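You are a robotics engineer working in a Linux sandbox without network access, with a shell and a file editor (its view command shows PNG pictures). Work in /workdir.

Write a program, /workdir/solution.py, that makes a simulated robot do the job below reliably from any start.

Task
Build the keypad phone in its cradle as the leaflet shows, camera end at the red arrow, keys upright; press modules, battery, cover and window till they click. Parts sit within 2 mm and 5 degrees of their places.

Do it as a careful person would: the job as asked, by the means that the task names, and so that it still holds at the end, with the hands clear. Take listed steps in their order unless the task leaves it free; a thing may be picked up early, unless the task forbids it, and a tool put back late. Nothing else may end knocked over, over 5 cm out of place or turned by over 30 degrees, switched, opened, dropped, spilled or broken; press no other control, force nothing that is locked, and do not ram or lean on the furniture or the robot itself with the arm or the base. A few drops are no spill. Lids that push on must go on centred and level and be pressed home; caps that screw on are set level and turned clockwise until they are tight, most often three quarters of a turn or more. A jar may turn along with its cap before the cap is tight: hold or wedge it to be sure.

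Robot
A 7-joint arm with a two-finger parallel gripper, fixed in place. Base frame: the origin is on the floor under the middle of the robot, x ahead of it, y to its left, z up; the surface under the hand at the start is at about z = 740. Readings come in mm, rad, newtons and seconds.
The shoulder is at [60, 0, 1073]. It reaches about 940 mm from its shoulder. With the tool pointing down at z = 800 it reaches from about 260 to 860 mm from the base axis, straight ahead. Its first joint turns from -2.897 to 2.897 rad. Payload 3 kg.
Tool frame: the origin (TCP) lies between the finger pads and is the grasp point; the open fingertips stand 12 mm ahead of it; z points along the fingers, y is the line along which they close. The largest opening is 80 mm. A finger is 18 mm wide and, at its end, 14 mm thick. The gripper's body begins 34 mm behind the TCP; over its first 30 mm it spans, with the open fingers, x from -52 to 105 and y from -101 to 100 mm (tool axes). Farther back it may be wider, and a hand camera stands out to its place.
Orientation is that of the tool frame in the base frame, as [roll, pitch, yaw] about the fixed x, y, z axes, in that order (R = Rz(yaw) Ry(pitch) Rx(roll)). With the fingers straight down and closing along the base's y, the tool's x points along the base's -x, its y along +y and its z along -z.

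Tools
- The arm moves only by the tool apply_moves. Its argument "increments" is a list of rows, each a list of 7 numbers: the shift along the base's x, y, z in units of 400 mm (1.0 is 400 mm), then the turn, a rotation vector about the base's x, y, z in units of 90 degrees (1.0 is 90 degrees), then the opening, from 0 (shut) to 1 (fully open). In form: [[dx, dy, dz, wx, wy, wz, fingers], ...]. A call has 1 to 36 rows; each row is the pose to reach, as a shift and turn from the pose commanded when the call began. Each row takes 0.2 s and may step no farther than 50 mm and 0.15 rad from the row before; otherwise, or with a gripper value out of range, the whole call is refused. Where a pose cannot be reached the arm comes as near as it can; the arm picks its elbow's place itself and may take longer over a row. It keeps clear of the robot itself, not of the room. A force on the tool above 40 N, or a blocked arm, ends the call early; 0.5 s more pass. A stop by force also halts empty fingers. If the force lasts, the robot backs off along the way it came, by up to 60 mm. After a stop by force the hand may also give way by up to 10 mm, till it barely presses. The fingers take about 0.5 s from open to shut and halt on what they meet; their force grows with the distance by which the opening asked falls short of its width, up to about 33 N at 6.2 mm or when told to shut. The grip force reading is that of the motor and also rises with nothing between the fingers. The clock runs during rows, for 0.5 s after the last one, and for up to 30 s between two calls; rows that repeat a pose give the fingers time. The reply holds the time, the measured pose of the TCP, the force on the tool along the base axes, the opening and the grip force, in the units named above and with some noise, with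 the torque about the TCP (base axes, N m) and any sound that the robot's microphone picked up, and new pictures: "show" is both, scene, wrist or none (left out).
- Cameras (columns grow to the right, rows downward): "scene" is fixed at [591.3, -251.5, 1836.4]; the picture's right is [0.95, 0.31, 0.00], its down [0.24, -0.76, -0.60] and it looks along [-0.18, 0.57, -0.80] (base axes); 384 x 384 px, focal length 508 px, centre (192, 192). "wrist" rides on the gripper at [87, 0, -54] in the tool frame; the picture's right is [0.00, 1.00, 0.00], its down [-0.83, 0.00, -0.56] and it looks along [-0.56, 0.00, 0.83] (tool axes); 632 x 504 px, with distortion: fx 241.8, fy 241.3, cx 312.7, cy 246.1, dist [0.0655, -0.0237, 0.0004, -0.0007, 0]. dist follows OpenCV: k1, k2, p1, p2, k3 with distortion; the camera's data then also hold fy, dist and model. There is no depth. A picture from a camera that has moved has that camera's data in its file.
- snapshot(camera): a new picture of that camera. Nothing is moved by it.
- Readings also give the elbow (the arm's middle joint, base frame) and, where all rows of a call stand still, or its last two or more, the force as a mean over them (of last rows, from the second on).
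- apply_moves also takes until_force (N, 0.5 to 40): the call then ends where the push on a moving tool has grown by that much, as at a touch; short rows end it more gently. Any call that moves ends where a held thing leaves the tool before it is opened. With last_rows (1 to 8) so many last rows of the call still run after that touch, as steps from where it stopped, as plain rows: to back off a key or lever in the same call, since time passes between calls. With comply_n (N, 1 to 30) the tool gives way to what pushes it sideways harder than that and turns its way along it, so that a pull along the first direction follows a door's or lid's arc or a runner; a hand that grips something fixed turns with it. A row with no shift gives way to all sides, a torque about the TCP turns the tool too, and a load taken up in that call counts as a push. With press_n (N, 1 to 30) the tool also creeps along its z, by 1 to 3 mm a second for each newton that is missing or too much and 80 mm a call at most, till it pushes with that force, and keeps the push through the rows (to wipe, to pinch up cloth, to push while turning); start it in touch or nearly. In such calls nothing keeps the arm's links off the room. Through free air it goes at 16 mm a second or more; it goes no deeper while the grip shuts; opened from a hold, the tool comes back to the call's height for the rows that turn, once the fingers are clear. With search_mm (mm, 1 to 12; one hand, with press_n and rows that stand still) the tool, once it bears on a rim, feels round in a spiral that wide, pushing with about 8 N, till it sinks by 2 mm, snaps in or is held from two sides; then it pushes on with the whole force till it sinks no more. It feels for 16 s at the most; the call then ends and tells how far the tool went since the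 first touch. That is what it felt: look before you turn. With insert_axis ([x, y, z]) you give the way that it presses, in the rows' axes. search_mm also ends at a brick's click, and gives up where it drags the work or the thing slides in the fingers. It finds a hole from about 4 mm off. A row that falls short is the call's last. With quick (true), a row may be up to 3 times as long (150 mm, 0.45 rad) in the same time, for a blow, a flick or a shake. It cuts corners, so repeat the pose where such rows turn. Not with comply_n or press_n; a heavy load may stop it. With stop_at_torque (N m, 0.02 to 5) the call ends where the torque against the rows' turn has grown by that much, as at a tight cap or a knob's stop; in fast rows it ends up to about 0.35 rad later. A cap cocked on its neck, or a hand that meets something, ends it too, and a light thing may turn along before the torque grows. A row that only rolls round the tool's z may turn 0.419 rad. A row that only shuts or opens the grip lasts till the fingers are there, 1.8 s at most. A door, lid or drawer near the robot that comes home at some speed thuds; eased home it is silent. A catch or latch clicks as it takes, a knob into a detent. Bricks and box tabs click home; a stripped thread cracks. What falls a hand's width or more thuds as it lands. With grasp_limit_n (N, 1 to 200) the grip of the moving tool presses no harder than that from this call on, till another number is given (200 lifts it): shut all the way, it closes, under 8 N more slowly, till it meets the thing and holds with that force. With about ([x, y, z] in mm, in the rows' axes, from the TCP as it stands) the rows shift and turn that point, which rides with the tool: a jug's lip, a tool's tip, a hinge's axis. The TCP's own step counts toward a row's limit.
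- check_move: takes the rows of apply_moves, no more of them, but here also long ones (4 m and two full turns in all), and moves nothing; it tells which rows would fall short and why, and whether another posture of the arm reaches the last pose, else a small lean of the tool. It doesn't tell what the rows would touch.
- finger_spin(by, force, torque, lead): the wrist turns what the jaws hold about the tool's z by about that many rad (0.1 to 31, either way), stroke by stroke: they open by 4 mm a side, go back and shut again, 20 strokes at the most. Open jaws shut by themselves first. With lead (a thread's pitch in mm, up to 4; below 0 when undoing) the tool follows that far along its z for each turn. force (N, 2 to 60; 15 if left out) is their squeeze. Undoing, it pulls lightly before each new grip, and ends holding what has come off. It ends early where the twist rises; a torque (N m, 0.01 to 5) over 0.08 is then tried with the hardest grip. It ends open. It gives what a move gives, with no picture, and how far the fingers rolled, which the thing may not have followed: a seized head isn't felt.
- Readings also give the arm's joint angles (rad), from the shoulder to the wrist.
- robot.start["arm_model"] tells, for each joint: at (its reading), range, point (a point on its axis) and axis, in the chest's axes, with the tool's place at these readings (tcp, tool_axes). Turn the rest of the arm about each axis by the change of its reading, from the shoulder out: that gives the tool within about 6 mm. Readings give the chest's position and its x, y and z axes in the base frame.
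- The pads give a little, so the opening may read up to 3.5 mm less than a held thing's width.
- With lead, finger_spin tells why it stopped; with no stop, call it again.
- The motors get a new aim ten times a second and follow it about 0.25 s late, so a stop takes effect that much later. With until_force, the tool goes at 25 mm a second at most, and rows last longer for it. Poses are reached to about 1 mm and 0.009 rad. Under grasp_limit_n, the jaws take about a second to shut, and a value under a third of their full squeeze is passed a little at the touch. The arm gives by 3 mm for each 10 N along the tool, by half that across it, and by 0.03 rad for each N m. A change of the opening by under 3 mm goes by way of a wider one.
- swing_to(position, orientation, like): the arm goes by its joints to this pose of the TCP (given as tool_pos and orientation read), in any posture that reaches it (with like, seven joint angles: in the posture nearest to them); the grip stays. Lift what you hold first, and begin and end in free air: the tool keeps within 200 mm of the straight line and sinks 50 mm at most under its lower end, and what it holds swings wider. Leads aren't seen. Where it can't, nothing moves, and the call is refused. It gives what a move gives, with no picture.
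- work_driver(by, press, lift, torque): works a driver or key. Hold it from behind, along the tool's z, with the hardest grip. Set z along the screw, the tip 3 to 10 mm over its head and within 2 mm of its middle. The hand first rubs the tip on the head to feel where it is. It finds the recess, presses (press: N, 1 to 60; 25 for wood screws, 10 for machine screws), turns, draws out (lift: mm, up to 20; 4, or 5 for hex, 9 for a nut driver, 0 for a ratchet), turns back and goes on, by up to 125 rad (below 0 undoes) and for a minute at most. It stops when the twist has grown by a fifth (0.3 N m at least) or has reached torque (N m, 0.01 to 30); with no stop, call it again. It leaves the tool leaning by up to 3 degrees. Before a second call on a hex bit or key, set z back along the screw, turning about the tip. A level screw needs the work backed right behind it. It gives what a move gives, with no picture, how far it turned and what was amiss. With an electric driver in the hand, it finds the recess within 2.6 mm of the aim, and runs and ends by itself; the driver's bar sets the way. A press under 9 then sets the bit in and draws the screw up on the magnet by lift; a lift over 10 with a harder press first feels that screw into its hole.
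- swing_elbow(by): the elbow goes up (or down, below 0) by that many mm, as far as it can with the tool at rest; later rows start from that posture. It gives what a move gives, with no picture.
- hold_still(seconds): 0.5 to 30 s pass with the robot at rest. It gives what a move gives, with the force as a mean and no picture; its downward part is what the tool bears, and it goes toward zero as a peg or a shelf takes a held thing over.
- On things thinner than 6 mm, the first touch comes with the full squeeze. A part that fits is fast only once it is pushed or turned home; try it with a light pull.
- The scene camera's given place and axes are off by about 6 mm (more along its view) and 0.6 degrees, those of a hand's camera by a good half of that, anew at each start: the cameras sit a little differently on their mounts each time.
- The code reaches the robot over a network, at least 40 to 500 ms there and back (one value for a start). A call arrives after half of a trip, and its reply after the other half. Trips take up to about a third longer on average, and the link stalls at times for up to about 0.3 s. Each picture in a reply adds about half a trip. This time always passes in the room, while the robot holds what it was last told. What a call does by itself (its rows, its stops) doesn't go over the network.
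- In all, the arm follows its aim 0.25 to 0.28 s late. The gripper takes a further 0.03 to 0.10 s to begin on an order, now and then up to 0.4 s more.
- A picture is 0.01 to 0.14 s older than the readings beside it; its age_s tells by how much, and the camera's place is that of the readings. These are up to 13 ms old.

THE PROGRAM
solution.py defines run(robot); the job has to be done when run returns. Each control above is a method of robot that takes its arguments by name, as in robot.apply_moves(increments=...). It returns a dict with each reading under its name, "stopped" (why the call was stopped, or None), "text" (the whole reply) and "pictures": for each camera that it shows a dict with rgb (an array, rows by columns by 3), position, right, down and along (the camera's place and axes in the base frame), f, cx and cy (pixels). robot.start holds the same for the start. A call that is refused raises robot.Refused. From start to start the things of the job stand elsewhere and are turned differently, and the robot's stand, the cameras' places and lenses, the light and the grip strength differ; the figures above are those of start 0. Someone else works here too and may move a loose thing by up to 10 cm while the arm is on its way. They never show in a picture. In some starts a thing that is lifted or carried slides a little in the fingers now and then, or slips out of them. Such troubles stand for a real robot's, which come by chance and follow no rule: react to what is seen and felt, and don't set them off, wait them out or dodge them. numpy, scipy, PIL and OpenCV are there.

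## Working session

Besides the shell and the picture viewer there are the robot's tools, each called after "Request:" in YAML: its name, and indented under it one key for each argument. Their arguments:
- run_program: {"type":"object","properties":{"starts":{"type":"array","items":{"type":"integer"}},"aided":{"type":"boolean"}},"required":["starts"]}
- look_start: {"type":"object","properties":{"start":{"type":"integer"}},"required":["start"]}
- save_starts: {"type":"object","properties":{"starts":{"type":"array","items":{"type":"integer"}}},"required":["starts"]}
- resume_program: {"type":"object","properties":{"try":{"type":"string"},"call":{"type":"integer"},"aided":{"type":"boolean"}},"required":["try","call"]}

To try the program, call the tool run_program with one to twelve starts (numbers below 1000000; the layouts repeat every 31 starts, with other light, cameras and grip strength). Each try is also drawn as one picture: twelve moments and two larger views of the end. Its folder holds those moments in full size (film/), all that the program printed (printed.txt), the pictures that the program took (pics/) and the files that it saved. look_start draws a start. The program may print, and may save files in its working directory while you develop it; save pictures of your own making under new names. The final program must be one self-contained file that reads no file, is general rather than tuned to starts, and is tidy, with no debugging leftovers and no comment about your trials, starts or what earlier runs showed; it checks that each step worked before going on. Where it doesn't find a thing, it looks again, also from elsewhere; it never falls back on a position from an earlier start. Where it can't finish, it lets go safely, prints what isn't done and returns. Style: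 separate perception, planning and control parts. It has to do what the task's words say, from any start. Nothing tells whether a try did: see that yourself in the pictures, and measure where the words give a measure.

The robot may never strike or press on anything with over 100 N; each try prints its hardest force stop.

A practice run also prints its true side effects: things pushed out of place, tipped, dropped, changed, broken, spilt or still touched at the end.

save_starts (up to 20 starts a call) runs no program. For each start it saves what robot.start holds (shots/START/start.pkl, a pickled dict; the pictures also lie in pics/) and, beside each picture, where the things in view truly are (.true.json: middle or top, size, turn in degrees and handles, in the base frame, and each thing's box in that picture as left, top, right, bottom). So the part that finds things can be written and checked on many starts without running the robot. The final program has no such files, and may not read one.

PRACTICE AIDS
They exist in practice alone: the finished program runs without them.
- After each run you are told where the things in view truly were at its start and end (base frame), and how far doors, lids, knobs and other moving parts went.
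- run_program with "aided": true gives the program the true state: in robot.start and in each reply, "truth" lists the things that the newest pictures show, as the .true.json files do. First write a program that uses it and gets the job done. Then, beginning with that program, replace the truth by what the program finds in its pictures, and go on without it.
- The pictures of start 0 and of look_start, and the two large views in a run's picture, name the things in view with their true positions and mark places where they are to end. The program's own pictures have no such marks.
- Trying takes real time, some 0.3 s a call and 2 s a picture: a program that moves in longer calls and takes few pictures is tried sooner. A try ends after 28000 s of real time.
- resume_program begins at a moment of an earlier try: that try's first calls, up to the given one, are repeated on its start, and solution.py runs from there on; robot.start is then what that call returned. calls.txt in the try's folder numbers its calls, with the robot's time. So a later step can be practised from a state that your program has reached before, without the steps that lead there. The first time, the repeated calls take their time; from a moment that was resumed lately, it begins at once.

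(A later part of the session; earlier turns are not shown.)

```bash
cd /workdir; cat src/f_plan.py
```

```text
# ======================================================================================
# Planning
# ======================================================================================

SHOULDER = np.array([60.0, 0.0, 1073.0])
TWIST_MIDDLE, TWIST_SPAN = deg(45), deg(150)

# pose: of the tool in the part's frame; width: of the part between the pads; room: left at each side
# on the way down; cost: how much worse it is than the best grip.
Grip = namedtuple("Grip", "pose width room cost")

# grips: with which the part can be fitted; entry: the height over its seat from which it is let down;
# press: where the fingertips press it, and how far apart; force: with which, at most; clicks: when home.
Step = namedtuple("Step", "shape base seat grips entry press force clicks")

ACROSS, ALONG = deg(270), deg(180)      # the tool's yaw on a part when the fingers close across or along it

LEANS = deg([-20, -10, 0, 10, 20, 32, 43])      # of the hand about its closing axis; beyond these it meets the table
OVERTURN = deg(62)                              # the lean at which a part that lay on its back is let go, just over the table

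# Where the fingers can close on a part: x and y, along which of its axes, and on what width.
Pinch = namedtuple("Pinch", "x y axis width")
COVER_RAILS = [*(Pinch(x, y, 0, 6.4) for x in (-24.8, 24.8) for y in (-40, -25, -10)),
               *(Pinch(x, 28.5, 0, 8.7) for x in (-23.65, 23.65)), Pinch(0, -59.2, 1, 5.55), Pinch(0, 53.45, 1, 17.1)]


def fingertips_at(x, y, height, yaw, lean=0.0):
    """The tool pose that has the lowest edge of the fingertips at this height."""
    return downward((x, y, height + FINGER_WIDTH / 2 * abs(np.sin(lean))), yaw, lean) @ frame((0, 0, -TIP))


def fitting_grips(width, height, yaw, places=(0,)):
    return [Grip(fingertips_at(0, y, height, yaw + flip), width, room, rank / 3 + (3 - room) / 2)
            for rank, y in enumerate(places) for flip in (0, np.pi) for room in (3, 1.5)]


def pinches(shape):
    width, length, height = shape.size
    xs, ys = (np.linspace(-1, 1, 7) * max(0.38 * size, 9) for size in (width, length))
    ys = ys[ys < 3] if shape is BOARD else ys       # beyond its key frame the board is too thin to hold
    return [*(Pinch(0, y, 0, width) for y in ys), *(Pinch(x, 0, 1, length) for x in xs if length < 70),
            Pinch(0, 0, 2, height), *(COVER_RAILS if shape is COVER else ())]


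def step(shape, base, y, z, grips, entry=3.5, press=(0, 0), force=12.0, clicks=True):
    return Step(shape, base, frame((0, y, z)), grips, entry, press, force, clicks)


OFF_CENTRE = (0, -15, 15, -30, 30)
STEPS = [
    step(SHELL, CRADLE, 0, 12, fitting_grips(56, 4.5, ACROSS, OFF_CENTRE), 7.5, (0, 46), 5, clicks=False),
    step(CAMERA, SHELL, 49, 2.2, fitting_grips(12, 3, ACROSS, [-8]), press=(-8, 0)),
    step(PORT, SHELL, -53, 2.2, fitting_grips(28, 3.6, ACROSS), 5, press=(3.5, 0)),
    step(SPEAKER, SHELL, 29, 2.2, fitting_grips(15, 3.6, ALONG)),
    step(MOTOR, SHELL, 11, 2.2, fitting_grips(15, 3, ACROSS)),
    step(BATTERY, SHELL, -21, 2.2, fitting_grips(46, 3.8, ALONG)),
    step(BOARD, SHELL, 0, 7.8, fitting_grips(49.4, 2.6, ACROSS, (-5, -20, -35)), 7, (7, 0), 5, clicks=False),
    step(EARPIECE, BOARD, 53.5, 1.8, fitting_grips(6, 3, ALONG), press=(-4, 0)),
    step(DISPLAY, BOARD, 28.5, 1.8, fitting_grips(42, 3, ACROSS)),
    step(CALL_KEYS, BOARD, -2.3, 1.8, fitting_grips(42, 4, ACROSS), force=4, clicks=False),
    step(NUMBER_KEYS, BOARD, -33.7, 1.8, fitting_grips(42, 4, ACROSS), force=4, clicks=False),
    step(COVER, SHELL, 0, 9.3, fitting_grips(56, 4, ACROSS, OFF_CENTRE), 9, (-5, 46), 25),
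    step(WINDOW, COVER, 28.5, 8.6, fitting_grips(44, 0.4, ACROSS), press=(0, 16)),
]


def spare_reach(tool):
    """How much farther the arm could stretch at this pose of the tool."""
    wrist = carry(tool, (0, 0, -207)) - SHOULDER
    along = wrist @ tool[:3, 2]
    return 712 - np.hypot(along, np.sqrt(wrist @ wrist - along ** 2) - 88)


def outward(tool):
    return bearing(tool[:3, 3] - SHOULDER)


def within_reach(tool):
    """The pose, drawn in towards the shoulder as far as needed."""
    while spare_reach(tool) < 0:
        tool = shifted(tool, -2 * heading(outward(tool)))
    return tool


def tipped_into_reach(tool, pivot):
    """The pose, tipped about the pivot by the few degrees that the arm may need at the end of its reach."""
    for angle in deg(np.arange(0, 4.6, 0.25)):
        tipped = frame(pivot, -angle * heading(outward(tool) + np.pi / 2)) @ frame(-pivot) @ tool
        if spare_reach(tipped) >= 0:
            break
    return tipped


def twist_of(tool):
    """How far the hand is turned from holding its camera towards the robot."""
    return TWIST_MIDDLE + wrap(yaw_of(tool) - outward(tool) - np.pi - TWIST_MIDDLE)


@lru_cache(maxsize=100)
def hand_points(gap):
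    """The outermost points of the fingers, the palm, the camera and the wrist, in the tool frame."""
    tips = [(x, gap / 2 + y, TIP) for x in np.linspace(-9, 9, 7) for y in np.linspace(0, FINGER_THICKNESS, 8)]
    shanks = [(x, gap / 2 + y, -5) for x in (-11, 0, 11) for y in (20, 25)]
    palm = [(x, y, -34) for x in (-35, 0, 35) for y in (50, 75, 101)]
    camera = [(x, y, z) for x, z in ((60, -34), (85, -34), (105, -34), (125, -60)) for y in (0, 25, 50)]
    wrist = [(x, y, z) for x, z in ((-52, -34), (-55, -80), (-60, -130), (-60, -210)) for y in (0, 25, 50)]
    half = np.array(tips + shanks + palm + camera + wrist)
    return np.vstack([half, half * (1, -1, 1)])


def backed_off(tool, height):
    """The pose, higher by that much, on the way that keeps the pads beside what is between them."""
    way = UP - tool[2, 1] * tool[:3, 1]
    return shifted(tool, height * way / way[2])


def fault(tool, gap, relief):
    """How far a pose is from being of use: 0 if the arm reaches it and the hand is clear of everything."""
    things, clutter = relief.clearance(carry(tool, hand_points(gap)))
    twist = abs(twist_of(tool) - TWIST_MIDDLE) - TWIST_SPAN
    return max(-spare_reach(tool), 0) + 100 * max(twist, 0) + 3 * max(0.3 - things, 0) + max(-clutter, 0)


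def grip_cost(grip, pose, relief, misses):
    """misses: the poses of the tool at which it has failed to take the part."""
    tool = pose @ grip.pose
    failures = sum(apart(tool, miss) < 5 and abs(tool[:3, 1] @ miss[:3, 1]) > 0.9 for miss in misses)
    return grip.cost + 0.3 * abs(twist_of(tool)) + 10 * fault(tool, grip.width + 2 * grip.room, relief) + 4 * failures


def best_fitting_grip(step, pose, goal, relief, misses=()):
    """(cost, grip) for taking the part from its pose straight to its seat."""
    def cost(grip):
        tool = tipped_into_reach(raised(goal @ grip.pose, 10), goal[:3, 3])
        return grip_cost(grip, pose, relief, misses) + 0.3 * abs(twist_of(tool)) + 10 * fault(tool, grip.width, relief)
    return min(((cost(grip), grip) for grip in step.grips), key=lambda option: option[0])


def setting_down(shape, held, gap):
    """The tool's pose over the place where it lays a held part down, as level as the hand can get that."""
    if held[2, 2] > -0.4 and abs(held[1, 0]) < 0.7:     # tumbled, and not held by its ends: no lean would right it
        lean = 0
    elif held[2, 2] > 0.6:
        lean = OVERTURN
    else:
        lean = np.clip(np.arctan2(held[0, 2], -held[2, 2]), LEANS[0], LEANS[-1])
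    tool = downward((0, 0, 0), 0, lean)
    corners = box_corners(shape.box(tool @ held))
    ground = min(corners[:, 2].min(), carry(tool, hand_points(gap))[:, 2].min() - 0.3)
    return inverse(level((*corners.mean(0)[:2], ground), yaw_of(tool @ held))) @ tool


def pad_area(shape, grip, axis):
    """With how much of a pad this pose of the tool covers the part's side."""
    x, z = np.meshgrid(np.linspace(-8, 8, 9), np.linspace(-6.75, TIP - 0.25, 38))
    within = np.abs(carry(grip, np.stack([x, 0 * x, z], -1)) - shape.size[2] / 2 * UP) < shape.size / 2
    return np.sum(np.delete(within, axis, -1).all(-1))


def moving_grips(shape, pose, relief, caution):
    """All kinds of grips with which the part can be taken as it lies, and be laid down more nearly flat."""
    for pinch, side, lean, depth, room in product(pinches(shape), (1, -1), LEANS, (0.5, 2, 4, 8), (3, 1.5)):
        closing = side * pose[:3, pinch.axis]
        if abs(closing[2]) > 0.65:
            continue
        out = np.cross(UP, closing) / np.hypot(*closing[:2])
        tool = frame(carry(pose, (pinch.x, pinch.y, shape.size[2] / 2)), np.c_[out, closing, np.cross(out, closing)])
        tool = tool @ frame(turn=(0, lean, 0)) @ frame((0, 0, depth - TIP))
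        sunk = max(0.5 - relief.clearance(carry(tool, hand_points(pinch.width + 2 * room)))[0], 0)
        for lift in (sunk, sunk - 1.5):
            grip = inverse(pose) @ backed_off(tool, lift)
            area = pad_area(shape, grip, pinch.axis)
            if area >= 6:
                left = setting_down(shape, inverse(grip), pinch.width) @ inverse(grip)
                tilt = tilt_of(left if pinch.axis == 0 or tilt_of(pose) < 1.2 else pose)
                yield Grip(grip, pinch.width, room,
                           2 * abs(lean) + np.hypot(pinch.x, pinch.y) / 20 + (3 - room) / 2 + caution * max(50 / area - 1, 0)
                           + 8 * tilt + min(box_corners(shape.box(left))[:, 2].min(), 8) / 2)
                break


def choose_grip(step, pose, goal, relief, misses):
    """A grip for the part, and whether it can be fitted with that or has to be laid down somewhere else first."""
    cost, grip = best_fitting_grip(step, pose, goal, relief, misses)
    if tilt_of(pose) > (0.14 if step.shape in (SHELL, COVER) else 0.02) or covers(CRADLE, relief.scene.poses[CRADLE], pose[:3, 3]):
        cost = np.inf
    if cost > 6:
        options = [(grip_cost(other, pose, relief, misses) + 3, other)
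                   for other in moving_grips(step.shape, pose, relief, 1 + 2 * len(misses))]
        other_cost, other = min(options, key=lambda option: option[0], default=(np.inf, None))
        if other_cost < cost:
            return other, False
    return grip, cost < np.inf


def choose_drag(shape, pose, relief, misses):
    """For a part that is hemmed in: the tool's pose for pressing on it, and the shift that draws it into the open."""
    centre, half = pose @ frame(shape.size[2] / 2 * UP), shape.size[np.abs(pose[2, :3]).argmax()] / 2
    floor, facing = centre[2, 3] - half + 2, relief.scene.facing
    own, around = (grid_points(centre, *(shape.size[:2] / 2 + margin), 0.5) for margin in (-1, 18))
    pads = [(np.hypot(x, y) / 30, fingertips_at(*centre[:2, 3], centre[2, 3] + half + 0.5, facing + turn) @ frame((x, y, 0)))
            for turn, x, y in product(deg(np.arange(0, 360, 45)), (0, -8, 8), (0, -12, 12))]
    pads = [(cost, pad) for cost, pad in pads if fault(pad, 0, relief) < 2]
    options = []
    for turn, length in product(deg(np.arange(0, 360, 30)), (15, 30, 50, 100)):
        shift = length * heading(facing + turn)
        stages = np.linspace(0, 1, 9)[:, None] * shift
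        barred = np.maximum(relief.at(own + stages[:, None, None]) - floor, 0).sum((1, 2))
        if barred.max() <= barred[0] + 1:
            effort = 10 * np.mean(relief.at(around + 0.6 * shift) > floor) + length / 100
            options += [(cost + effort + 2 * sum(apart(shifted(pad, shift), miss) < 20 for miss in misses), pad, stages)
                        for cost, pad in pads]
    for _, pad, stages in sorted(options, key=lambda option: option[0]):
        if all(fault(shifted(pad, stage), 0, relief) < 2 for stage in stages):
            return pad, stages[-1]
    return None, None


def choose_spot(step, held, gap, start, goal, scene, relief):
    """The tool's pose at a free, flat place near by where the held part can be laid down and then gripped for fitting."""
    half, letting_go = step.shape.size[:2] / 2, setting_down(step.shape, held, gap)
    hull = cv2.convexHull(np.float32(np.vstack([corners_of(MAT, mat)[:, :2] for mat in scene.mats])))
    places = grid_points(frame(scene.spot(0, 0)), 420, 420, 1 / 8).reshape(-1, 3)
    places = places[[cv2.pointPolygonTest(hull, place[:2].tolist(), True) > min(half) + 5 for place in places]]
    ways = np.linalg.norm(places - start[:3, 3], axis=1) + np.linalg.norm(places - goal[:3, 3], axis=1)
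    room = np.array([24, 24 if step.grips[0].width != step.shape.size[0] and half[1] < 30 else 6])
    options = []
    for turn in deg([0, 180, 90, -90]):
        lying = level((0, 0, 0), yaw_of(goal) + turn)
        bearing_points, free_points = (grid_points(lying, *size, 1 / 5).reshape(-1, 3) for size in (half + 4, half + room))
        heights = relief.at(places[:, None] + bearing_points).min(1)
        usable = (relief.at(places[:, None] + free_points).max(1) < heights + 0.5) & (heights < scene.table + 8)
        for index in sorted(np.flatnonzero(usable), key=ways.__getitem__)[::3][:60]:
            pose = shifted(lying, (*places[index, :2], heights[index]))
            cost = (ways[index] / 100 + 10 * fault(raised(pose @ letting_go, 0.5), gap + 6, relief)
                    + min(best_fitting_grip(step, pose, goal, relief)[0], 10)
                    + 3 * (step.shape is CAMERA and heights[index] > scene.table + 1))      # its back is as pale as a parts board
            options.append((cost, pose @ letting_go))
    return min(options, key=lambda option: option[0])[1] if options else None


def overlook(point, distance, facing):
    """A tool pose that has the point in the middle of the camera's free field, as steeply as the reach allows."""
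    sighted = carry(CAMERA_SEAT, np.array([0, -0.3, 0.955]) * distance)
    for lean in deg(np.arange(18, -1, -3)):
        turn = downward((0, 0, 0), facing + np.pi, lean)
        tool = shifted(turn, point - carry(turn, sighted))
        if spare_reach(tool) > 0:
            break
    return within_reach(tool)


def close_view(point, facing, relief):
    """A tool pose with the camera close above the point, turned aside or drawn back where it has to be."""
    options = [downward(point + height * UP, facing + np.pi + turn) @ frame((-62, 0, 0))
               for height in (42, 80) for turn in deg([0, 60, -60, 90, -90])]
    tool = min(options, key=lambda tool: fault(tool, 80, relief))
    return clear_of_things(within_reach(raised(tool, max(-spare_reach(tool), 0))), relief)


def side_views(point, relief):
    """Tool poses, over the point, from which the camera looks at it from all the sides that are free."""
    tools = [within_reach(downward(point + 45 * UP, bearing(point - SHOULDER) + np.pi + twist)) for twist in deg([-75, 45, 165])]
    return [clear for tool, clear in zip(tools, (clear_of_things(tool, relief) for tool in tools)) if clear[2, 3] < tool[2, 3] + 40]


def clear_of_things(tool, relief):
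    return raised(tool, max(10 - min(relief.clearance(carry(tool, hand_points(80)))), 0))


def sweep(start, goal):
    """Poses along the straight line between two, turning the way round that the wrist allows."""
    spin = twist_of(goal) - twist_of(start) + wrap(outward(goal) - outward(start))
    tip = turn_of(level((0, 0, 0), -spin) @ goal @ inverse(start))
    shift = goal[:3, 3] - start[:3, 3]
    count = int(max(np.linalg.norm(shift) / 8, abs(spin) / 0.04, np.linalg.norm(tip) / 0.04)) + 1
    return [frame(start[:3, 3] + k * shift, (level((0, 0, 0), k * spin) @ frame(turn=k * tip) @ start)[:3, :3])
            for k in np.linspace(0, 1, count + 1)]


def route(start, goal, points, margin, relief):
    """The poses across from over the start to over the goal, so high that the points that ride with the tool
    pass everything by the margin.  Where that is lower, the hand turns at a place nearer to the robot."""
    height = max(start[2, 3], goal[2, 3])
    start, goal = raised(start, height - start[2, 3]), raised(goal, height - goal[2, 3])
    options = []
    for retreat in (0, 70, 140):
        middle = (start[:3, 3] + goal[:3, 3]) / 2 - retreat * heading(relief.scene.facing)
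        stops = [start, frame(middle, start[:3, :3]), frame(middle, goal[:3, :3]), goal] if retreat else [start, goal]
        poses = [pose for here, there in zip(stops, stops[1:]) for pose in sweep(here, there)]
        things, clutter = relief.clearance(np.array([carry(pose, points) for pose in poses]))
        lift = max(margin - things, -clutter, 0)
        strain = max(-min(map(spare_reach, poses)) - 3, 0) + 100 * any(
            abs(twist_of(pose) - TWIST_MIDDLE) > TWIST_SPAN + 0.1 for pose in poses)
        options.append((lift + retreat / 8 + 5 * strain, [raised(pose, lift) for pose in poses]))
        if options[0][0] < 10:
            break
    return min(options, key=lambda option: option[0])[1]
```

```bash
cd /workdir; cat src/g_arm.py
```

```text
# ======================================================================================
# Control
# ======================================================================================

class Arm:
    """The robot, moved by absolute poses of its tool."""

    GIVE = 0.3              # mm by which the arm gives along the tool for each newton

    def __init__(self, robot):
        self.robot, self.mount = robot, Mount()
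        self.chance = np.random.default_rng(0)
        self.bias = np.zeros(3)
        self.opening = min(robot.start["finger_gap"], 80.0)
        self.snaps = self.pops = 0
        self.read(robot.start)
        self.aim = self.tool

    def read(self, reply):
        """Takes in a reply.  The tool's pose is kept in the frame in which the hand camera's place is given."""
        self.reply, self.gap, self.view = reply, reply["finger_gap"], None
        self.joints = np.array(reply["joint angles"])
        self.force = np.array(reply.get("mean force") or reply["contact_force"], float)
        text = reply.get("text") or ""
        heard = " ".join(line for line in text.splitlines() if line.startswith("heard"))
        self.snaps += heard.count("snap") + heard.count("click")
        self.pops += heard.count("pop")
        self.halted = bool(reply.get("stopped")) or "out of reach" in text
        picture = (reply.get("pictures") or {}).get("wrist")
        if picture is None:
            self.tool = frame(reply["tool_pos"] + self.bias, Rotation.from_euler("xyz", reply["orientation"]).as_matrix())
        else:
            self.view = View(picture, self.gap, self.mount)
            self.tool, self.bias = self.view.tool, self.view.tool[:3, 3] - reply["tool_pos"]

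    def rows_to(self, poses):
        return [[*((pose[:3, 3] - self.aim[:3, 3]) / 400).tolist(),
                 *(turn_of(pose[:3, :3] @ self.aim[:3, :3].T) / (np.pi / 2)).tolist(),
                 float(np.clip(self.opening / 80, 0, 1))] for pose in poses]

    def send(self, poses, **options):
        """One call.  Rows count from the pose last commanded, which is not reported and so is followed here."""
        self.read(self.robot.apply_moves(increments=self.rows_to(poses), **options))
        loaded = np.linalg.norm(self.force) > 2.5
        if self.halted:
            self.aim = self.tool
        elif "press_n" in options:
            self.aim = raised(self.tool, -self.GIVE * self.force[2])
        elif loaded:
            self.aim = poses[-1]
        else:
            lag = offset(self.tool, poses[-1])
            lag *= 0.35 if np.linalg.norm(lag[:3]) < 2 else 1
            self.aim = poses[-1] @ frame(lag[:3], lag[3:])
        return not self.halted

    def move(self, *waypoints, step=40.0, turn=0.13, opening=None, rest=0, look=False, **options):
        """Goes through the waypoints in straight lines; tells whether nothing halted it."""
        if opening is not None:
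            self.opening = opening
        poses = interpolate([self.aim, *waypoints], step, turn) or [self.aim]
        poses += poses[-1:] * max(rest, look)
        while poses:
            batch, poses = poses[:36], poses[36:]
            if not self.send(batch, **({"show": "wrist"} if look and not poses else {}), **options):
                return False
        return True

    def glide(self, *waypoints, step=4.0, **options):
        """Like move, but with the compliant controller, whose short steps land more exactly."""
        return self.move(*waypoints, step=step, comply_n=30, **options)

    def look(self, *waypoints, **options):
        self.move(*waypoints, look=True, **options)
        if self.view is None:
            self.move(look=True)
        return self.view

    def settle(self, target, tolerance=0.2, lever=20.0, tries=10):
        """Brings the tool to rest on the target.  Tiny steps are not followed, so each try swings out and back."""
        self.glide(target, rest=1)
        for count in range(tries):
            error = offset(self.tool, target)
            if np.hypot(*error[:2]) + lever * max(abs(error[5]) - 0.004, 0) < tolerance * (1 + count / tries):
                return True
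            aim = self.aim @ frame(-error[:3] / (1.5 + count), -error[3:] / (1.5 + count))
            swing = self.chance.choice((-1, 1), 3) * self.chance.uniform(1.3, 2.5, 3)
            swing[:2] *= np.abs(self.tool[:2, 3] - target[:2, 3]) > tolerance / 2
            self.send([shifted(aim, (*swing[:2], 0)), aim], comply_n=30)
        return False

    def reach_down(self, target):
        """Lowers the open fingers round a part; tells whether they got there without meeting anything."""
        if not self.move(backed_off(target, 2), step=2.5, until_force=4):
            return False
        self.glide(target, rest=2)
        for _ in range(4):
            error = offset(self.tool, target)
            if abs(error[2]) < 0.25 and abs(error[1]) < 0.6 or self.force[2] > 2:
                break
            self.send([raised(self.aim, 2), self.aim @ frame(-error[:3] / 2)], comply_n=30)
        return abs(offset(self.tool, target)[2]) < 1

    def bear_down(self, force, lowest):
        """Goes down in short steps until the tool pushes with the force, is as low as that, or something clicks."""
        snaps = self.snaps
        for _ in range(30):
            missing = force - self.force[2]
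            if missing <= 0 or self.snaps > snaps or self.tool[2, 3] <= lowest:
                break
            stride = max(0.8, 0.25 * missing * (self.force[2] > 2))
            if not self.glide(raised(self.aim, -stride), rest=2):
                break
        return self.snaps > snaps

    def wiggle(self, radius):
        """Rubs round in a widening spiral at the same height, and comes back."""
        centre = self.aim
        self.glide(*(shifted(centre, radius * min(0.5 + k / 16, 1) * heading(k * np.pi / 4)) for k in range(16)),
                   centre, rest=2)

    def shut(self, force):
        self.move(opening=0, grasp_limit_n=force, rest=6, look=True)

    def let_go(self, back=-0.4):
        """Takes the push off what is held and comes back by so much more; then opens a little and rises clear of it."""
        if self.force[2] > 1.5:
            self.glide(raised(self.aim, self.GIVE * self.force[2] + back), rest=2)
        self.move(opening=self.gap + 3, rest=3)
        released = self.tool
        self.rise()
        return released

    def rise(self, by=12.0):
        self.move(raised(self.aim, by), step=4)
```

```bash
cd /workdir; cat src/h_job.py
```

```text
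# ======================================================================================
# The job
# ======================================================================================

# The part in the hand: its pose in the tool frame, and the view of it as the fingers had just shut.
Hold = namedtuple("Hold", "shape pose view")

GRIP_FORCE = 22.0

# Places to look at, to the right of and behind the cradle's middle, and how far the hand is turned for that.
SURVEY = [(-185, -60, 0), (185, -60, 0), (40, -50, deg(-60)), (-40, -50, deg(60))]
FARTHER = [(-300, 20, 0), (300, 20, 0), (-150, -170, 0), (150, -170, 0)]


def lift_of(shape, pose, seat):
    """How far the highest corner of a part's underside stands over its seat."""
    return (corners_of(shape, pose)[:, 2] - seat[2, 3]).max()


def is_seated(body, seat):
    error = offset(body.pose, seat)
    return (body.match > 0.4 and np.hypot(*error[:2]) < 1.5 and abs(error[5]) < deg(3)
            and (error[2] if body.shape.flank else lift_of(body.shape, body.pose, seat)) < 1.1)


def is_near(shape, pose, seat):
    error = offset(pose, seat)
    return np.hypot(*error[:2]) < 6 and abs(error[5]) < 0.3 and lift_of(shape, pose, seat) < 7


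class Assembler:
    """Does the steps of the leaflet one by one, and checks each."""

    def __init__(self, robot):
        self.arm, self.start = Arm(robot), robot.start
        self.scene, self.hold, self.unheard = None, None, 0
        self.done, self.astray, self.stuck = set(), set(), set()
        self.attempts, self.snaps_at_grasp, self.misses, self.phone_views = Counter(), Counter(), [], []

    def seat(self, step):
        return self.scene.poses[step.base] @ step.seat

    def travel(self, target, opening=None, look=False):
        """Goes up, across and down to the target, just high enough to pass over everything."""
        arm, hold = self.arm, self.hold
        points = hand_points(round(arm.gap if opening is None else opening))
        if hold:
            underside = grid_points(hold.pose, *(hold.shape.size[:2] / 2 + 4), 0.25).reshape(-1, 3)
            points = np.vstack([points, underside, box_corners(hold.shape.box(hold.pose))])
        relief = Relief(self.scene, [hold.shape] if hold else [])
        poses = route(arm.aim, target, points, 6 if hold else 10, relief)
        across = poses[0], poses[0], *poses[3:-1:3], poses[-1], poses[-1]
        if relief.clearance(carry(target, points))[1] < 0:
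            return arm.move(*across, step=25, opening=opening) and arm.move(target, step=5, until_force=4, look=look)
        return arm.move(*across, target, step=25, opening=opening, look=look)

    def look_from(self, target, opening=80):
        self.travel(target, opening, look=True)
        return self.arm.view or self.arm.look()

    # ---- finding things ------------------------------------------------------------------

    def find_cradle(self):
        """Looks down on where the scene camera points, then around that."""
        arm, camera = self.arm, self.start["pictures"]["scene"]
        table = 740.0
        middle = camera["position"] + camera["along"] * (table - camera["position"][2]) / camera["along"][2]
        for turn, nearer in product(deg([0, -18, 18, -36, 36]), (1, 0.8)):
            point = carry(level((0, 0, 0), turn), middle * (nearer, nearer, 1))
            view = arm.look(overlook(point, 360, bearing(point)), opening=80)
            arm.mount.tint = light_tint(view)
            pose = find_cradle(view, table)
            if pose is not None:
                return flattened(pose, table), view
        return None, None

    def feel_table(self, cradle):
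        """The table's height, from a touch on the cradle's plate."""
        arm, plate = self.arm, CRADLE.faces[0].z
        touch = within_reach(cradle @ fingertips_at(0, 0, plate, ACROSS))
        arm.move(raised(touch, 40), raised(touch, 14), opening=10)
        arm.move(raised(touch, -14), step=1.5, until_force=2)
        arm.glide(raised(arm.aim, -2), step=1, rest=2)
        table = arm.tool[2, 3] - TIP - plate
        arm.rise(30)
        return table

    def survey(self):
        """Finds the cradle and the parts, and calibrates the hand camera on them."""
        arm = self.arm
        cradle, first = self.find_cradle()
        if cradle is None:
            return False
        scene = self.scene = Scene(cradle)
        far = [arm.look(overlook(scene.spot(x, y), 295, scene.facing + turn)) for x, y, turn in SURVEY]
        body = Body(CRADLE, cradle, (20, 20, 3, 0.001, 0.001, 0.1))
        fit([body], [first], (3, 2))
        fit([body], [first, *far], (12, 8, 5, 3), calibrate=True)
        near = [arm.look(within_reach(body.pose @ fingertips_at(0, 0, 100, ACROSS + turn) @ frame((-55, 0, 0))))
                for turn in deg([70, -70, 0])]
        table = self.feel_table(flattened(body.pose, body.pose[2, 3]))
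        body = Body(CRADLE, body.pose, FLAT, prior=flattened(body.pose, table))
        fit([body], [first, *far], (5, 3, 2), calibrate=True)
        scene.poses[CRADLE] = flattened(body.pose, table)
        scene.map_ground([first, *far])
        parts = scene.identify([step.shape for step in STEPS], self.sights(far))
        scene.calibrate([part for part in parts if part.rating > 0.55], [first, *far], near)
        self.phone_views = near[-1:]
        return True

    def look_round(self, busy):
        """Brings the places of the parts that wait for their turn up to date, since someone may have moved one."""
        scene = self.scene
        views = [self.look_from(overlook(scene.spot(x, y), 295, scene.facing + turn)) for x, y, turn in SURVEY[:2]]
        waiting = [step.shape for step in STEPS if step.shape not in self.done and step.shape is not busy]
        for shape in (shape for shape in waiting if shape in scene.poses):
            if fit([Body(shape, scene.poses[shape], LYING)], views, (3, 2, 1.5))[0].match < 0.5:
                del scene.poses[shape]
        scene.identify([shape for shape in waiting if shape not in scene.poses], self.sights(views))

    def sights(self, views):
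        return [(view, self.scene.spot(175 * np.sign(x), -40), 240) for view, (x, _, _) in zip(views, SURVEY)]

    def likely_places(self, step, last):
        """Rough poses of a missing part, in groups by place: round where it was last known, then all over the table."""
        scene, shape, seat = self.scene, step.shape, self.seat(step)
        outlooks = [(last[:3, 3], 200, turn, 110) for turn in deg([0, 60])] if last is not None else []
        outlooks += [(scene.spot(x, y), 295, turn, 200) for x, y, turn in SURVEY + FARTHER]
        for point, distance, turn, radius in outlooks:
            point = np.r_[point[:2], scene.table + 9]
            view = self.look_from(clear_of_things(overlook(point, distance, scene.facing + turn), Relief(scene)))
            found = guesses(view, shape, point, radius)
            if distance > 200:
                yield from grouped([(score, pose) for score, pose in found if not scene.taken(shape, pose)
                                    and spare_reach(downward(pose[:3, 3], 0)) > -20], shape)[:2]
            else:
                if apart(seat, frame(point)) < radius + 30:
                    found += [*guesses(view, shape, seat[:3, 3], 60), (0.4, seat)]
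                yield from grouped(found, shape)[:3]

    def track_down(self, step, last):
        """Looks from all sides at one likely place after the other; returns the views that show the part, or None."""
        scene, shape = self.scene, step.shape
        seen, best = [], (0.5, None, None)
        for poses in self.likely_places(step, last):
            if any(apart(poses[0], pose) < 6 for pose in seen):
                continue
            seen.append(poses[0])
            scene.poses[shape] = poses[0]
            relief = Relief(scene)
            point = np.r_[poses[0][:2, 3], max(carry(poses[0], shape.face_z * UP)[2], relief.at(poses[0][:3, 3]))]
            views = [self.look_from(tool) for tool in (close_view(point, scene.facing, relief), *side_views(point, relief))]
            del scene.poses[shape]
            body = examine(shape, poses, views, Relief(scene))
            expected = last is not None and apart(body.pose, last) < 25 and len(self.misses) < 2
            rating = body.rating + 0.15 * (expected or shape in (SHELL, BOARD, COVER))
            best = max(best, (rating, body.pose, views), key=lambda option: option[0])
            if rating > 0.72:
                break
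        _, pose, views = best
        if views:
            scene.note(shape, turned_like(shape, pose, self.seat(step)) if tilt_of(pose) < 1.2 else pose)
        return views

    def sight(self, step):
        """Brings the pose of a loose part up to date; returns the close views that show it, or None if it can't be found."""
        scene, shape = self.scene, step.shape
        last = scene.poses.get(shape)
        if last is not None and shape not in self.astray:
            view = self.look_from(close_view(last[:3, 3], scene.facing, Relief(scene)))
            body = recognise(shape, last, view, Relief(scene, [shape]), scene.boxes(without=[shape]))
            if body:
                scene.poses[shape] = body.pose
                return [view]
        self.astray.discard(shape)
        scene.poses.pop(shape, None)
        return self.track_down(step, last)

    def find_base(self, shape, views):
        """Brings the pose of something that parts are built onto up to date, and that of the parts clicked into it."""
        scene = self.scene
        body = Body(shape, scene.poses[shape], (1, 1, *FLAT[2:5], 0.02))
        fit([body], views, (4, 3, 2, 1.5), scene.boxes(without=[shape, *([self.hold.shape] if self.hold else [])]))
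        scene.poses[shape] = body.pose
        for step in STEPS:
            if step.base is shape and step.clicks and step.shape in self.done:
                scene.poses[step.shape] = self.seat(step)
        return body

    # ---- handling parts ------------------------------------------------------------------

    def grasp(self, shape, grip, views):
        """Takes a part that was just seen in the views; tells whether it is in the hand."""
        arm, scene = self.arm, self.scene
        pose, blockers = scene.poses[shape], scene.boxes(without=[shape])
        target = pose @ grip.pose
        hover = box_corners(shape.box(pose))[:, 2].max() + 3 - carry(target, hand_points(grip.width))[:, 2].min()
        view = self.look_from(backed_off(target, max(hover, 8)), grip.width + 2 * grip.room)
        if view.faces(pose):
            body = measure(shape, pose, [*views, view], blockers, spread=FLAT if tilt_of(pose) < 1e-3 else STEADY)
            if fit([Body(shape, body.pose, FLAT)], [view], (1.5,), blockers)[0].match < 0.35 and not self.misses:
                self.misses.append(target)
                return False
            pose = scene.poses[shape] = body.pose
        self.misses.append(target)
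        if not arm.reach_down(pose @ grip.pose):
            arm.rise()
            return False
        arm.shut(GRIP_FORCE)
        if not max(grip.width - 7, 1) < arm.gap < grip.width + 2.5:
            arm.let_go()
            return False
        self.misses, self.snaps_at_grasp[shape] = [], arm.snaps
        lying = offset(pose, arm.tool @ inverse(grip.pose))
        across = np.abs(grip.pose[:3, 1]) > 0.5
        lying[:3][across], lying[3:][~across] = 0, 0
        expected = arm.tool @ inverse(grip.pose) @ frame(lying[:3], lying[3:])
        spread = (*np.where(across, 1, 0.002), 1e-4, 1e-4, 0.01)
        held = fit([Body(shape, expected, spread)], [arm.view], (3, 2, 1.5), blockers)[0]
        self.hold = Hold(shape, inverse(arm.tool) @ held.pose, arm.view)
        return True

    def bring(self, target, look=False):
        """Carries the held part to the target; if it falls on the way, notes about where."""
        arm, hold, start = self.arm, self.hold, self.arm.tool
        for _ in range(2):
            arrived = self.travel(target, look=look)
            if not arrived:
                arm.move(rest=4)
            if abs(arm.gap - hold.view.gap) > min(3, hold.view.gap / 2):
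                back = (start - arm.tool)[:3, 3] * min(40 / max(apart(start, arm.tool), 1), 1)
                self.scene.poses[hold.shape] = flattened(shifted(arm.tool @ hold.pose, back), self.scene.table)
                self.astray.add(hold.shape)
                self.hold = None
                arm.rise(30)
            if arrived or not self.hold:
                break
        return arrived and bool(self.hold)

    def release(self, back=-0.4):
        self.scene.poses[self.hold.shape] = self.arm.let_go(back) @ self.hold.pose
        self.hold = None

    def lay_down(self, step):
        """Puts the held part on a free spot from which it can be taken afresh, or failing that where the hand is."""
        arm, hold = self.arm, self.hold
        spot = choose_spot(step, hold.pose, round(arm.gap), arm.tool @ hold.pose, self.seat(step),
                           self.scene, Relief(self.scene, [hold.shape]))
        if spot is not None and self.bring(raised(spot, 5)):
            arm.bear_down(2, spot[2, 3] - 4)
        elif self.hold:
            arm.move(raised(arm.aim, self.scene.table - arm.aim[2, 3]), step=2.5, until_force=2)
        if self.hold:
            self.release(0.6)

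    def drag(self, shape):
        """Draws a part into the open under the shut fingertips; False if there is no way to."""
        arm, scene = self.arm, self.scene
        pad, shift = choose_drag(shape, scene.poses[shape], Relief(scene, [shape]), self.misses)
        if pad is None:
            return False
        self.misses.append(shifted(pad, shift))
        self.travel(raised(pad, 10), opening=0)
        arm.move(raised(pad, -10), step=2.5, until_force=2)
        arm.move(shifted(arm.aim, shift), step=3, press_n=4, comply_n=10)
        arm.rise(20)
        scene.poses[shape] = shifted(scene.poses[shape], shift)
        return True

    def insert(self, step):
        """Carries the held part to its seat and lets it down there; not if it has slid in the fingers or the way is barred."""
        arm = self.arm

        def over_seat(height):
            place = raised(self.seat(step), height)
            return tipped_into_reach(place @ inverse(self.hold.pose), place[:3, 3])

        if not self.bring(over_seat(step.entry + 6.5), look=True):
            return False
        view, (shape, before, first_view) = arm.view, self.hold
        pose = slid_pose(shape, before, first_view, view)
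        moved = np.linalg.norm(corners_of(shape, pose) - corners_of(shape, before), axis=1).max()
        self.hold = Hold(shape, pose, view)
        if moved > 1.2 and self.attempts[shape] < 6:
            return False
        view.blockers.append(step.shape.box(view.tool @ pose, 0.5))
        self.find_base(step.base, [*self.phone_views, view])
        arm.settle(over_seat(step.entry), 0.2, max(step.shape.size) / 2)
        arm.bear_down(3, over_seat(-1.5)[2, 3])
        self.release()
        return True

    def inspect(self, step):
        """Looks at a part that lies at its seat, from the side and from above, and at what it is built onto."""
        scene, shape = self.scene, step.shape
        aside = within_reach(self.seat(step) @ fingertips_at(0, 0, 16, ACROSS))
        views = [self.look_from(aside), self.look_from(close_view(self.seat(step)[:3, 3], scene.facing, Relief(scene)))]
        self.phone_views = views[1:]
        self.find_base(step.base, views)
        blockers = scene.boxes(without=[shape])
        body = max((measure(shape, pose, views, blockers, (3, 3, 2)) for pose in (scene.poses[shape], self.seat(step))),
                   key=lambda body: body.match)
        scene.poses[shape] = body.pose
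        return body, views

    def push_home(self, step, rub):
        """Presses a part with the fingertips; one that lies beside its seat is first drawn there with a light push."""
        arm, seat = self.arm, self.seat(step)
        pose = self.scene.poses[step.shape]
        pad = fingertips_at(0, step.press[0], step.shape.size[2], ACROSS)
        start, end = (tipped_into_reach(flattened(p, seat[2, 3]) @ pad, seat[:3, 3]) for p in (pose, seat))
        lift, lowest = max(lift_of(step.shape, pose, seat), 1.5), end[2, 3] - 1
        self.travel(raised(start, lift + 4), opening=step.press[1])
        arm.glide(raised(start, lift + 1.5), rest=1)
        snaps = arm.snaps
        if rub and not arm.bear_down(2.5, lowest):
            arm.glide(raised(end, arm.aim[2, 3] - end[2, 3]), step=0.8, turn=0.02, rest=2)
            if arm.snaps == snaps and arm.force[2] > 1.5:
                arm.wiggle(1.8)
        if arm.snaps == snaps:
            arm.bear_down(step.force, lowest)
        if arm.snaps > snaps:
            arm.glide(raised(arm.aim, -1.5), rest=2)
        arm.rise()

    def secure(self, step):
        """Sees to it that a part at its seat is home; tells whether it is."""
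        arm, shape = self.arm, step.shape
        for pushes in range(4):
            body, views = self.inspect(step)
            seat = self.seat(step)
            near = body.match > 0.3 and is_near(shape, body.pose, seat)
            clicked = arm.snaps > self.snaps_at_grasp[shape] and (pushes > 0 or body.pose[2, 3] < seat[2, 3] + 1.1)
            if near and (clicked if step.clicks else is_seated(body, seat)):
                self.done.add(shape)
                self.scene.poses[shape] = flattened(seat if step.clicks else body.pose, seat[2, 3])
                if any(other.base is shape for other in STEPS):
                    self.find_base(shape, views)
                self.review(views)
                return True
            if pushes == 3 or not near:
                return False
            self.push_home(step, rub=pushes > 0 or apart(body.pose, seat) > 0.7)

    def review(self, views):
        """Checks that the keypads, which only lie in their places, are still there until they are covered."""
        scene = self.scene
        for step in STEPS:
            shape = step.shape
            if shape in (CALL_KEYS, NUMBER_KEYS) and shape in self.done and COVER not in self.done:
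                body = measure(shape, scene.poses[shape], views, scene.boxes(without=[shape]), (2, 2, 1))
                if not is_seated(body, self.seat(step)):
                    self.done.remove(shape)
                    self.astray.add(shape)

    def clicks_missing(self):
        """How many more parts have gone in than were heard to click and not heard to come loose."""
        return sum(step.clicks for step in STEPS if step.shape in self.done) - (self.arm.snaps - self.arm.pops + self.unheard)

    def press_again(self):
        """After something has come loose, presses the parts that lie open until the clicks add up.
        If they don't, a part that is seen to be out of its seat has to be fitted again."""
        fitted = [step for step in STEPS if step.shape in self.done]
        exposed = [step for index, step in enumerate(fitted) if step.clicks and not any(
            covers(later.shape, self.seat(later), self.seat(step)[:3, 3]) for later in fitted[index + 1:])]
        for _ in range(3):
            pops = self.arm.pops
            for step in exposed:
                if self.clicks_missing() > 0:
                    self.push_home(step, rub=False)
            if self.arm.pops == pops:
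                break
        for step in exposed:
            if self.clicks_missing() > 0 and not is_seated(self.inspect(step)[0], self.seat(step)):
                self.done.remove(step.shape)
                self.snaps_at_grasp[step.shape] = self.arm.snaps
        self.unheard += self.clicks_missing()

    def attempt(self, step):
        """One go at a step, from wherever its part lies now; False if that can't be found."""
        scene, shape = self.scene, step.shape
        self.attempts[shape] += 1
        if self.attempts[shape] % 4 == 2:
            self.look_round(shape)
        views = self.sight(step)
        if views is None:
            return False
        pose, seat = scene.poses[shape], self.seat(step)
        if shape is COVER and self.attempts[shape] > 1 and apart(pose, seat) > 110:
            self.review([self.look_from(close_view(seat[:3, 3], scene.facing, Relief(scene)))])
            if not self.done >= {CALL_KEYS, NUMBER_KEYS}:
                return True
        if shape in self.stuck or not is_near(shape, pose, seat):
            relief = Relief(scene, [shape])
            grip, fitting = choose_grip(step, pose, seat, relief, self.misses)
            hemmed = len(self.misses) % 3 == 2 or fault(pose @ grip.pose, grip.width + 2 * grip.room, relief) > 5
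            if hemmed and self.drag(shape) or not self.grasp(shape, grip, views):
                self.astray.add(shape)
                return True
            self.stuck.discard(shape)
            if not (fitting and self.insert(step)):
                if self.hold:
                    self.lay_down(step)
                return True
        if not self.secure(step):
            self.stuck.add(shape)
            self.astray.add(shape)
        return True

    def build(self):
        """Returns what is left undone."""
        going = self.survey()
        while going and len(self.done) < len(STEPS):
            step = next(step for step in STEPS if step.shape not in self.done)
            going = self.attempts[step.shape] < 12 and self.attempt(step)
            if step.shape in self.done:
                self.press_again()
        return [step.shape.name for step in STEPS if step.shape not in self.done]

    def withdraw(self):
        if self.scene:
            self.travel(downward(self.scene.spot(0, -100) + 170 * UP, self.scene.facing + np.pi), opening=80)


def run(robot):
    assembler = Assembler(robot)
    left = assembler.build()
    assembler.withdraw()
    print("Not done: " + ", ".join(left) if left else "The phone is assembled.")
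```

```bash
cd /workdir; cat dev/debug.py dev/trace.py dev/stress.py dev/sum.py dev/ed.py; cat dev/part.sh
```

```text
import pickle, time
np.set_printoptions(precision=2,suppress=True,linewidth=160)
NAMES={'back shell':SHELL,'main board':BOARD,'number keypad':NUMBER_KEYS,'call keypad':CALL_KEYS,'charging port':PORT,'flat battery':BATTERY,'vibration motor':MOTOR,'loudspeaker':SPEAKER,'square camera':CAMERA,'display':DISPLAY,'earpiece':EARPIECE,'front cover':COVER,'screen window':WINDOW}
def true_pose(t): return level([*t['centre'][:2],t['foot_top_z'][0]+(0 if t['tilt']==0 else 3)],deg(t['yaw']))
def six(v): return '[%.2f %.2f %.2f | %.1f %.1f %.1f]'%tuple(np.array(v)*[1,1,1,1e3,1e3,1e3])
class Spy:
    def __init__(s,robot): s.r=robot; s.start=robot.start; s.n=0; s.T={}; s.all={}; s.note(robot.start); s.Refused=robot.Refused; s.pics=0; s.say=print
    def note(s,r):
        for t in r.get('truth') or []: s.T[t['name']]=t; s.all[t['name'],tuple(t['centre'])]=t
    def __getattr__(s,name):
        f=getattr(s.r,name)
        def call(**k):
            r=f(**k); s.n+=1; s.note(r); s.pics+=len(r.get('pictures') or {})
            if name!='check_move':
                extra=[l for l in r['text'].split('\n') if not any(l.startswith(p) for p in ('time_s','tool_pos','orientation','contact_force','moment','finger_gap','gripper_force','joint','elbow','chest','mean force'))]
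                extra=[l for l in extra if l.strip() and 'picture' not in l.lower()[:12] and '.png' not in l and not l.startswith('stops so far')]
                if extra: s.say('   #%d'%s.n,' / '.join(extra)[:200])
            return r
        return call
LOG=open('log.txt','w')
def say(*a): print(*a,file=LOG,flush=True)
def tr(sh):
    t=SPY.T.get([k for k,s in NAMES.items() if s is sh][0]); return 'T%s y%s t%s z%s'%(t['centre'][:2],t['yaw'],t['tilt'],t['foot_top_z']) if t else ''
def ps(p): return '(%.1f %.1f %.1f y%.1f t%.1f)'%(*p[:3,3],np.degrees(yaw_of(p)),np.degrees(tilt_of(p)))
def spy(owner,name,text):
    f=getattr(owner,name) if owner else globals()[name]
    def g(*a,**k):
        r=f(*a,**k)
        try: t=text(r,*a,**k)
        except Exception as e: t='trace error %r'%e
        if t: say('%d/%d %s %s'%(SPY.n,SPY.pics,name,t))
        return r
    setattr(owner,name,g) if owner else globals().__setitem__(name,g)
def keep(s,tag):
    pickle.dump(dict(error=s.arm.mount.error,tint=s.arm.mount.tint,poses={k.name:v for k,v in s.scene.poses.items()},mats=s.scene.mats,stands=[tuple(b) for b in s.scene.stands],wood=s.scene.wood,T=SPY.T),open('state%d.pkl'%SPY.n,'wb')); return tag
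def gs(g): return 'at(%.0f %.0f %.1f) yaw%.0f lean%.0f room%.1f'%(*g.pose[:2,3],g.pose[2,3]-TIP,np.degrees(yaw_of(g.pose)),180-np.degrees(tilt_of(g.pose)),g.room)
spy(Assembler,'survey',lambda r,s:keep(s,'%s table %.2f %s'%(six(offset(s.arm.mount.error,np.eye(4))),s.scene.table,ps(s.scene.poses[CRADLE]))))
spy(Scene,'identify',lambda r,s,*a:' '.join('%s %.2f %s'%(b.shape.name[-6:],b.rating,ps(b.pose) if len(r)==1 else '') for b in r) or 'none')
spy(None,'recognise',lambda r,sh,p,*a:'%s %s -> %s %s'%(sh.name,ps(p),'%s m%.2f'%(ps(r.pose),r.match) if r else None,tr(sh)))
spy(None,'examine',lambda r,sh,p,v,*a:'%s %s %dv -> %s m%.2f r%.2f %s'%(sh.name,ps(p[0]),len(v),ps(r.pose),r.match,r.rating,tr(sh)))
spy(Assembler,'track_down',lambda r,s,st,l:keep(s,'%s'%(ps(s.scene.poses[st.shape]) if r else None)))
spy(Assembler,'push_home',lambda r,s,st,rub:'%s rub=%s'%(st.shape.name,rub))
spy(None,'choose_grip',lambda r,st,p,g,rel,m:'%s %s w%.0f cost%.1f fault%.1f'%(gs(r[0]),r[1],r[0].width,r[0].cost,fault(p@r[0].pose,r[0].width+2*r[0].room,rel)))
spy(None,'choose_drag',lambda r,sh,p,*a:'%s %s %s'%(ps(p),ps(r[0]),r[1]) if r[0] is not None else 'None')
spy(Assembler,'drag',lambda r,s,sh:'%s tool %s'%(r,ps(s.arm.tool)))
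spy(None,'choose_spot',lambda r,*a:ps(r) if r is not None else 'None')
spy(Arm,'reach_down',lambda r,s,t:'%s %s f%.1f'%(r,six(offset(s.tool,t)),s.force[2]) if not r or s.force[2]>1.5 else '')
def gr(r,s,sh,g,v):
    t='%s %s gap%.1f'%(r,ps(s.scene.poses[sh]),s.arm.gap)
    if r:
        p=s.arm.tool@s.hold.pose; b=fit([Body(sh,p,(1,1,.1,.02,.02,.05))],[s.arm.view],(3,2,1.5))[0]; m=fit([Body(sh,p,[1e-4]*6)],[s.arm.view],(1.5,))[0].match
        t+=' m%.2f %s free m%.2f %s'%(m,six(offset(g.pose@s.hold.pose,np.eye(4))),b.match,six(offset(b.pose,p)))
    return t
spy(Assembler,'grasp',gr)
spy(Assembler,'bring',lambda r,s,*a,**k:'' if r else 'FAILED hold=%s tool %s'%(bool(s.hold),ps(s.arm.tool)))
spy(None,'slid_pose',lambda r,sh,h,a,b:'%.2f %s'%(np.linalg.norm(corners_of(sh,r)-corners_of(sh,h),axis=1).max(),six(offset(r,h))))
_fb=Assembler.find_base
def fb(s,shape,views):
    p=s.scene.poses[shape]; b=_fb(s,shape,views); o=offset(b.pose,p)
    if s.hold or np.hypot(*o[:2])>.3 or b.match<.6: say('   base %s m%.2f moved %.2f %.2f %.1f'%(shape.name[-5:],b.match,o[0],o[1],o[5]*1e3))
    return b
Assembler.find_base=fb
spy(Arm,'settle',lambda r,s,t,*a:'' if r else 'FAILED %s'%six(offset(s.tool,t)))
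spy(Arm,'bear_down',lambda r,s,f,low:'%s f%.1f/%.0f z%+.2f side %.1f %.1f'%('SNAP' if r else '',s.force[2],f,s.tool[2,3]-low,*s.force[:2]))
spy(Arm,'wiggle',lambda r,s,*a:'f%.1f'%s.force[2])
spy(Assembler,'inspect',lambda r,s,st:'%s m%.2f lift%.2f %s'%(six(offset(r[0].pose,s.seat(st))),r[0].match,lift_of(st.shape,r[0].pose,s.seat(st)),tr(st.shape)))
_is=is_seated
def is_seated(b,seat):
    r=_is(b,seat)
    if not r: say('   not seated',b.shape.name,six(offset(b.pose,seat)),'m%.2f lift%.2f'%(b.match,lift_of(b.shape,b.pose,seat)))
    return r
spy(Assembler,'attempt',lambda r,s,st:keep(s,'%s %s t=%.0f cpu=%.0f\n'%(st.shape.name,st.shape in s.done,s.arm.reply['time_s'],time.process_time())) if st.shape in s.done or not r or s.attempts[st.shape]>=12 else 'again')
_run=run
def run(r):
    global SPY
    SPY=Spy(r); SPY.say=say
    try: _run(SPY)
    except Exception:
        import traceback; say(traceback.format_exc()); print(traceback.format_exc()[-300:])

# development only: makes the first carry of a part end with an opened hand, to exercise the recovery
def _run(r):
    rng=np.random.default_rng(int(r.start['pictures']['scene']['rgb'].sum()))
    A=Assembler(r); arm=A.arm; dropped=set(); move=Arm.move; bring=Assembler.bring
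    chosen={s.shape for s in STEPS if rng.random()<DROP_RATE}
    def bad_bring(s,target,look=False):
        sh=s.hold.shape
        if look and sh in chosen and sh not in dropped:
            dropped.add(sh); travel=Assembler.travel
            def bad_travel(s,target,opening=None,look=False):
                Assembler.travel=travel; hold=s.hold
                points=np.vstack([hand_points(round(arm.gap)),grid_points(hold.pose,*(sh.size[:2]/2+4),.25).reshape(-1,3)])
                poses=route(arm.aim,target,points,6,Relief(s.scene,[sh]))
                rows=interpolate([arm.aim,poses[0],poses[0],*poses[3:-1:3],poses[-1],poses[-1],target],25,.13)[:33]
                k=rng.integers(3,max(len(rows)-1,4)); rows=rows[:k+3]; inc=arm.rows_to(rows); arm.opening=arm.gap+8
                for row in inc[k:]: row[6]=min(arm.opening/80,1)
                arm.read(r.apply_moves(increments=inc)); arm.aim=arm.tool; say('0/0 STRESS',sh.name,k,len(rows)); return False
            Assembler.travel=bad_travel
        return bring(s,target,look)
    Assembler.bring=bad_bring
    cg=choose_grip; sd=setting_down; tumble={s.shape for s in STEPS if s.shape.flank and rng.random()<TUMBLE_RATE}; chosen-=tumble; now=[]
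    def bad_grip(st,pose,goal,relief,misses):
        if st.shape not in tumble: return cg(st,pose,goal,relief,misses)
        tumble.discard(st.shape); now.append(1); say('0/0 STRESS tumble',st.shape.name)
        G=[Grip(fingertips_at(0,0,1,y,deg(-20)),st.shape.size[0],3,0) for y in (ACROSS,ACROSS+np.pi)]
        return min(G,key=lambda g:grip_cost(g,pose,relief,[])),False
    def bad_setting(shape,held,gap):
        if not now or not A.hold: return sd(shape,held,gap)
        now.clear(); tool=downward((0,0,0),0,deg(70)); return raised(inverse(level((0,0,carry(tool,hand_points(gap))[:,2].min()),yaw_of(tool@held)))@tool,25)
    globals().update(choose_grip=bad_grip,setting_down=bad_setting)
    att=Assembler.attempt
    def capped(s,st):
        ok=att(s,st)
        if st.shape not in s.done and (not ok or s.attempts[st.shape]>=8):
            say('0/0 attempt',st.shape.name,'False t=%d'%arm.reply['time_s'])
            if not st.shape.flank: return False
            s.done.add(st.shape); s.unheard+=1; s.misses=[]
        return True
    Assembler.attempt=capped
    left=A.build(); A.withdraw(); print('Not done: '+', '.join(left) if left else 'The phone is assembled.')
import sys,re,glob
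"""one line for each start: what happened to each part"""
for d in sorted(glob.glob('/workdir/runs/%s_start*'%sys.argv[1]),key=lambda d:int(d.split('start')[-1])):
    out=[];cur=''
    try: L=open(d+'/log.txt').read().split('\n')
    except: continue
    for l in L:
        w=l.split()
        if not w: continue
        if 'Traceback' in l: cur+=' CRASH'
        if 'heard: pop' in l or ('heard' in l and 'snap' not in l): cur+='{%s}'%l.split('heard:')[1].split('/')[0].strip()[:12]
        if 'out of reach' in l: cur+='R'
        if '40 N' in l or 'too high' in l or 'blocked' in l: cur+='F!'
        if len(w)<2: continue
        if w[1]=='identify' and len(w)<12: cur+='?'
        elif w[1]=='recognise':
            if '-> None' in l: cur+='n'
            else:
                a=re.findall(r'\((\S+) (\S+) (\S+) y(\S+) t(\S+)\)',l); 
                if abs(float(a[0][0])-float(a[1][0]))+abs(float(a[0][1])-float(a[1][1]))>8 and not cur.endswith('D'): cur+='m'
        elif w[1]=='examine': cur+='e'
        elif w[1]=='push_home': cur+='p'
        elif w[1]=='grasp': cur+='g' if w[2]=='True' else 'x'
        elif w[1]=='bring': cur+='D' if 'hold=False' in l else 'B'
        elif w[1]=='slid_pose' and float(w[2])>.5: cur+='s%.0f'%float(w[2])
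        elif w[1]=='choose_spot': cur+='L'
        elif w[1]=='choose_drag': cur+='P'
        elif w[1]=='wiggle': cur+='w'
        elif w[1]=='inspect': cur+='i'
        elif w[1]=='bear_down' and 'SNAP' in l: cur+='*'
        elif w[0]=='not': cur+='~'
        elif w[1]=='attempt' and w[2]!='again':
            n=re.search(r'attempt (.*) (True|False) t=(\d+)',l)
            nm=n.group(1).split(); nm=(nm[0] if 'keypad' in nm else nm[-1])[:4]
            if cur not in ('gi','g*i','gi*pi') or n.group(2)=='False': out.append('%s:%s%s'%(nm,cur,'' if n.group(2)=='True' else ' FAIL'))
            cur=''; t=n.group(3)
    print(d.split('start')[-1],'t=%s'%t if 't' in dir() else '',' '.join(out),cur,'=>',open(d+'/printed.txt').read().strip()[-60:])
def sub(f,a,b):
    f='/workdir/'+f; s=open(f).read(); assert s.count(a)==1,(f,a,s.count(a)); open(f,'w').write(s.replace(a,b))
def between(f,a,b,new):
    f='/workdir/'+f; s=open(f).read(); i=s.index(a); j=s.index(b,i+1) if b else len(s); open(f,'w').write(s[:i]+new+s[j:])
# part.sh RUN 'previous part' 'part'
awk "/attempt $2 (True|False)/{f=1} f{print} /attempt $3 (True|False)/{exit}" /workdir/runs/$1/log.txt | grep -v -E "base (shell|board|cover)|again|track_down|^$" | sed "s/$3 //; s/; the commanded pose.*//; s/the force on the tool //" | cut -c1-${4:-160}
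```

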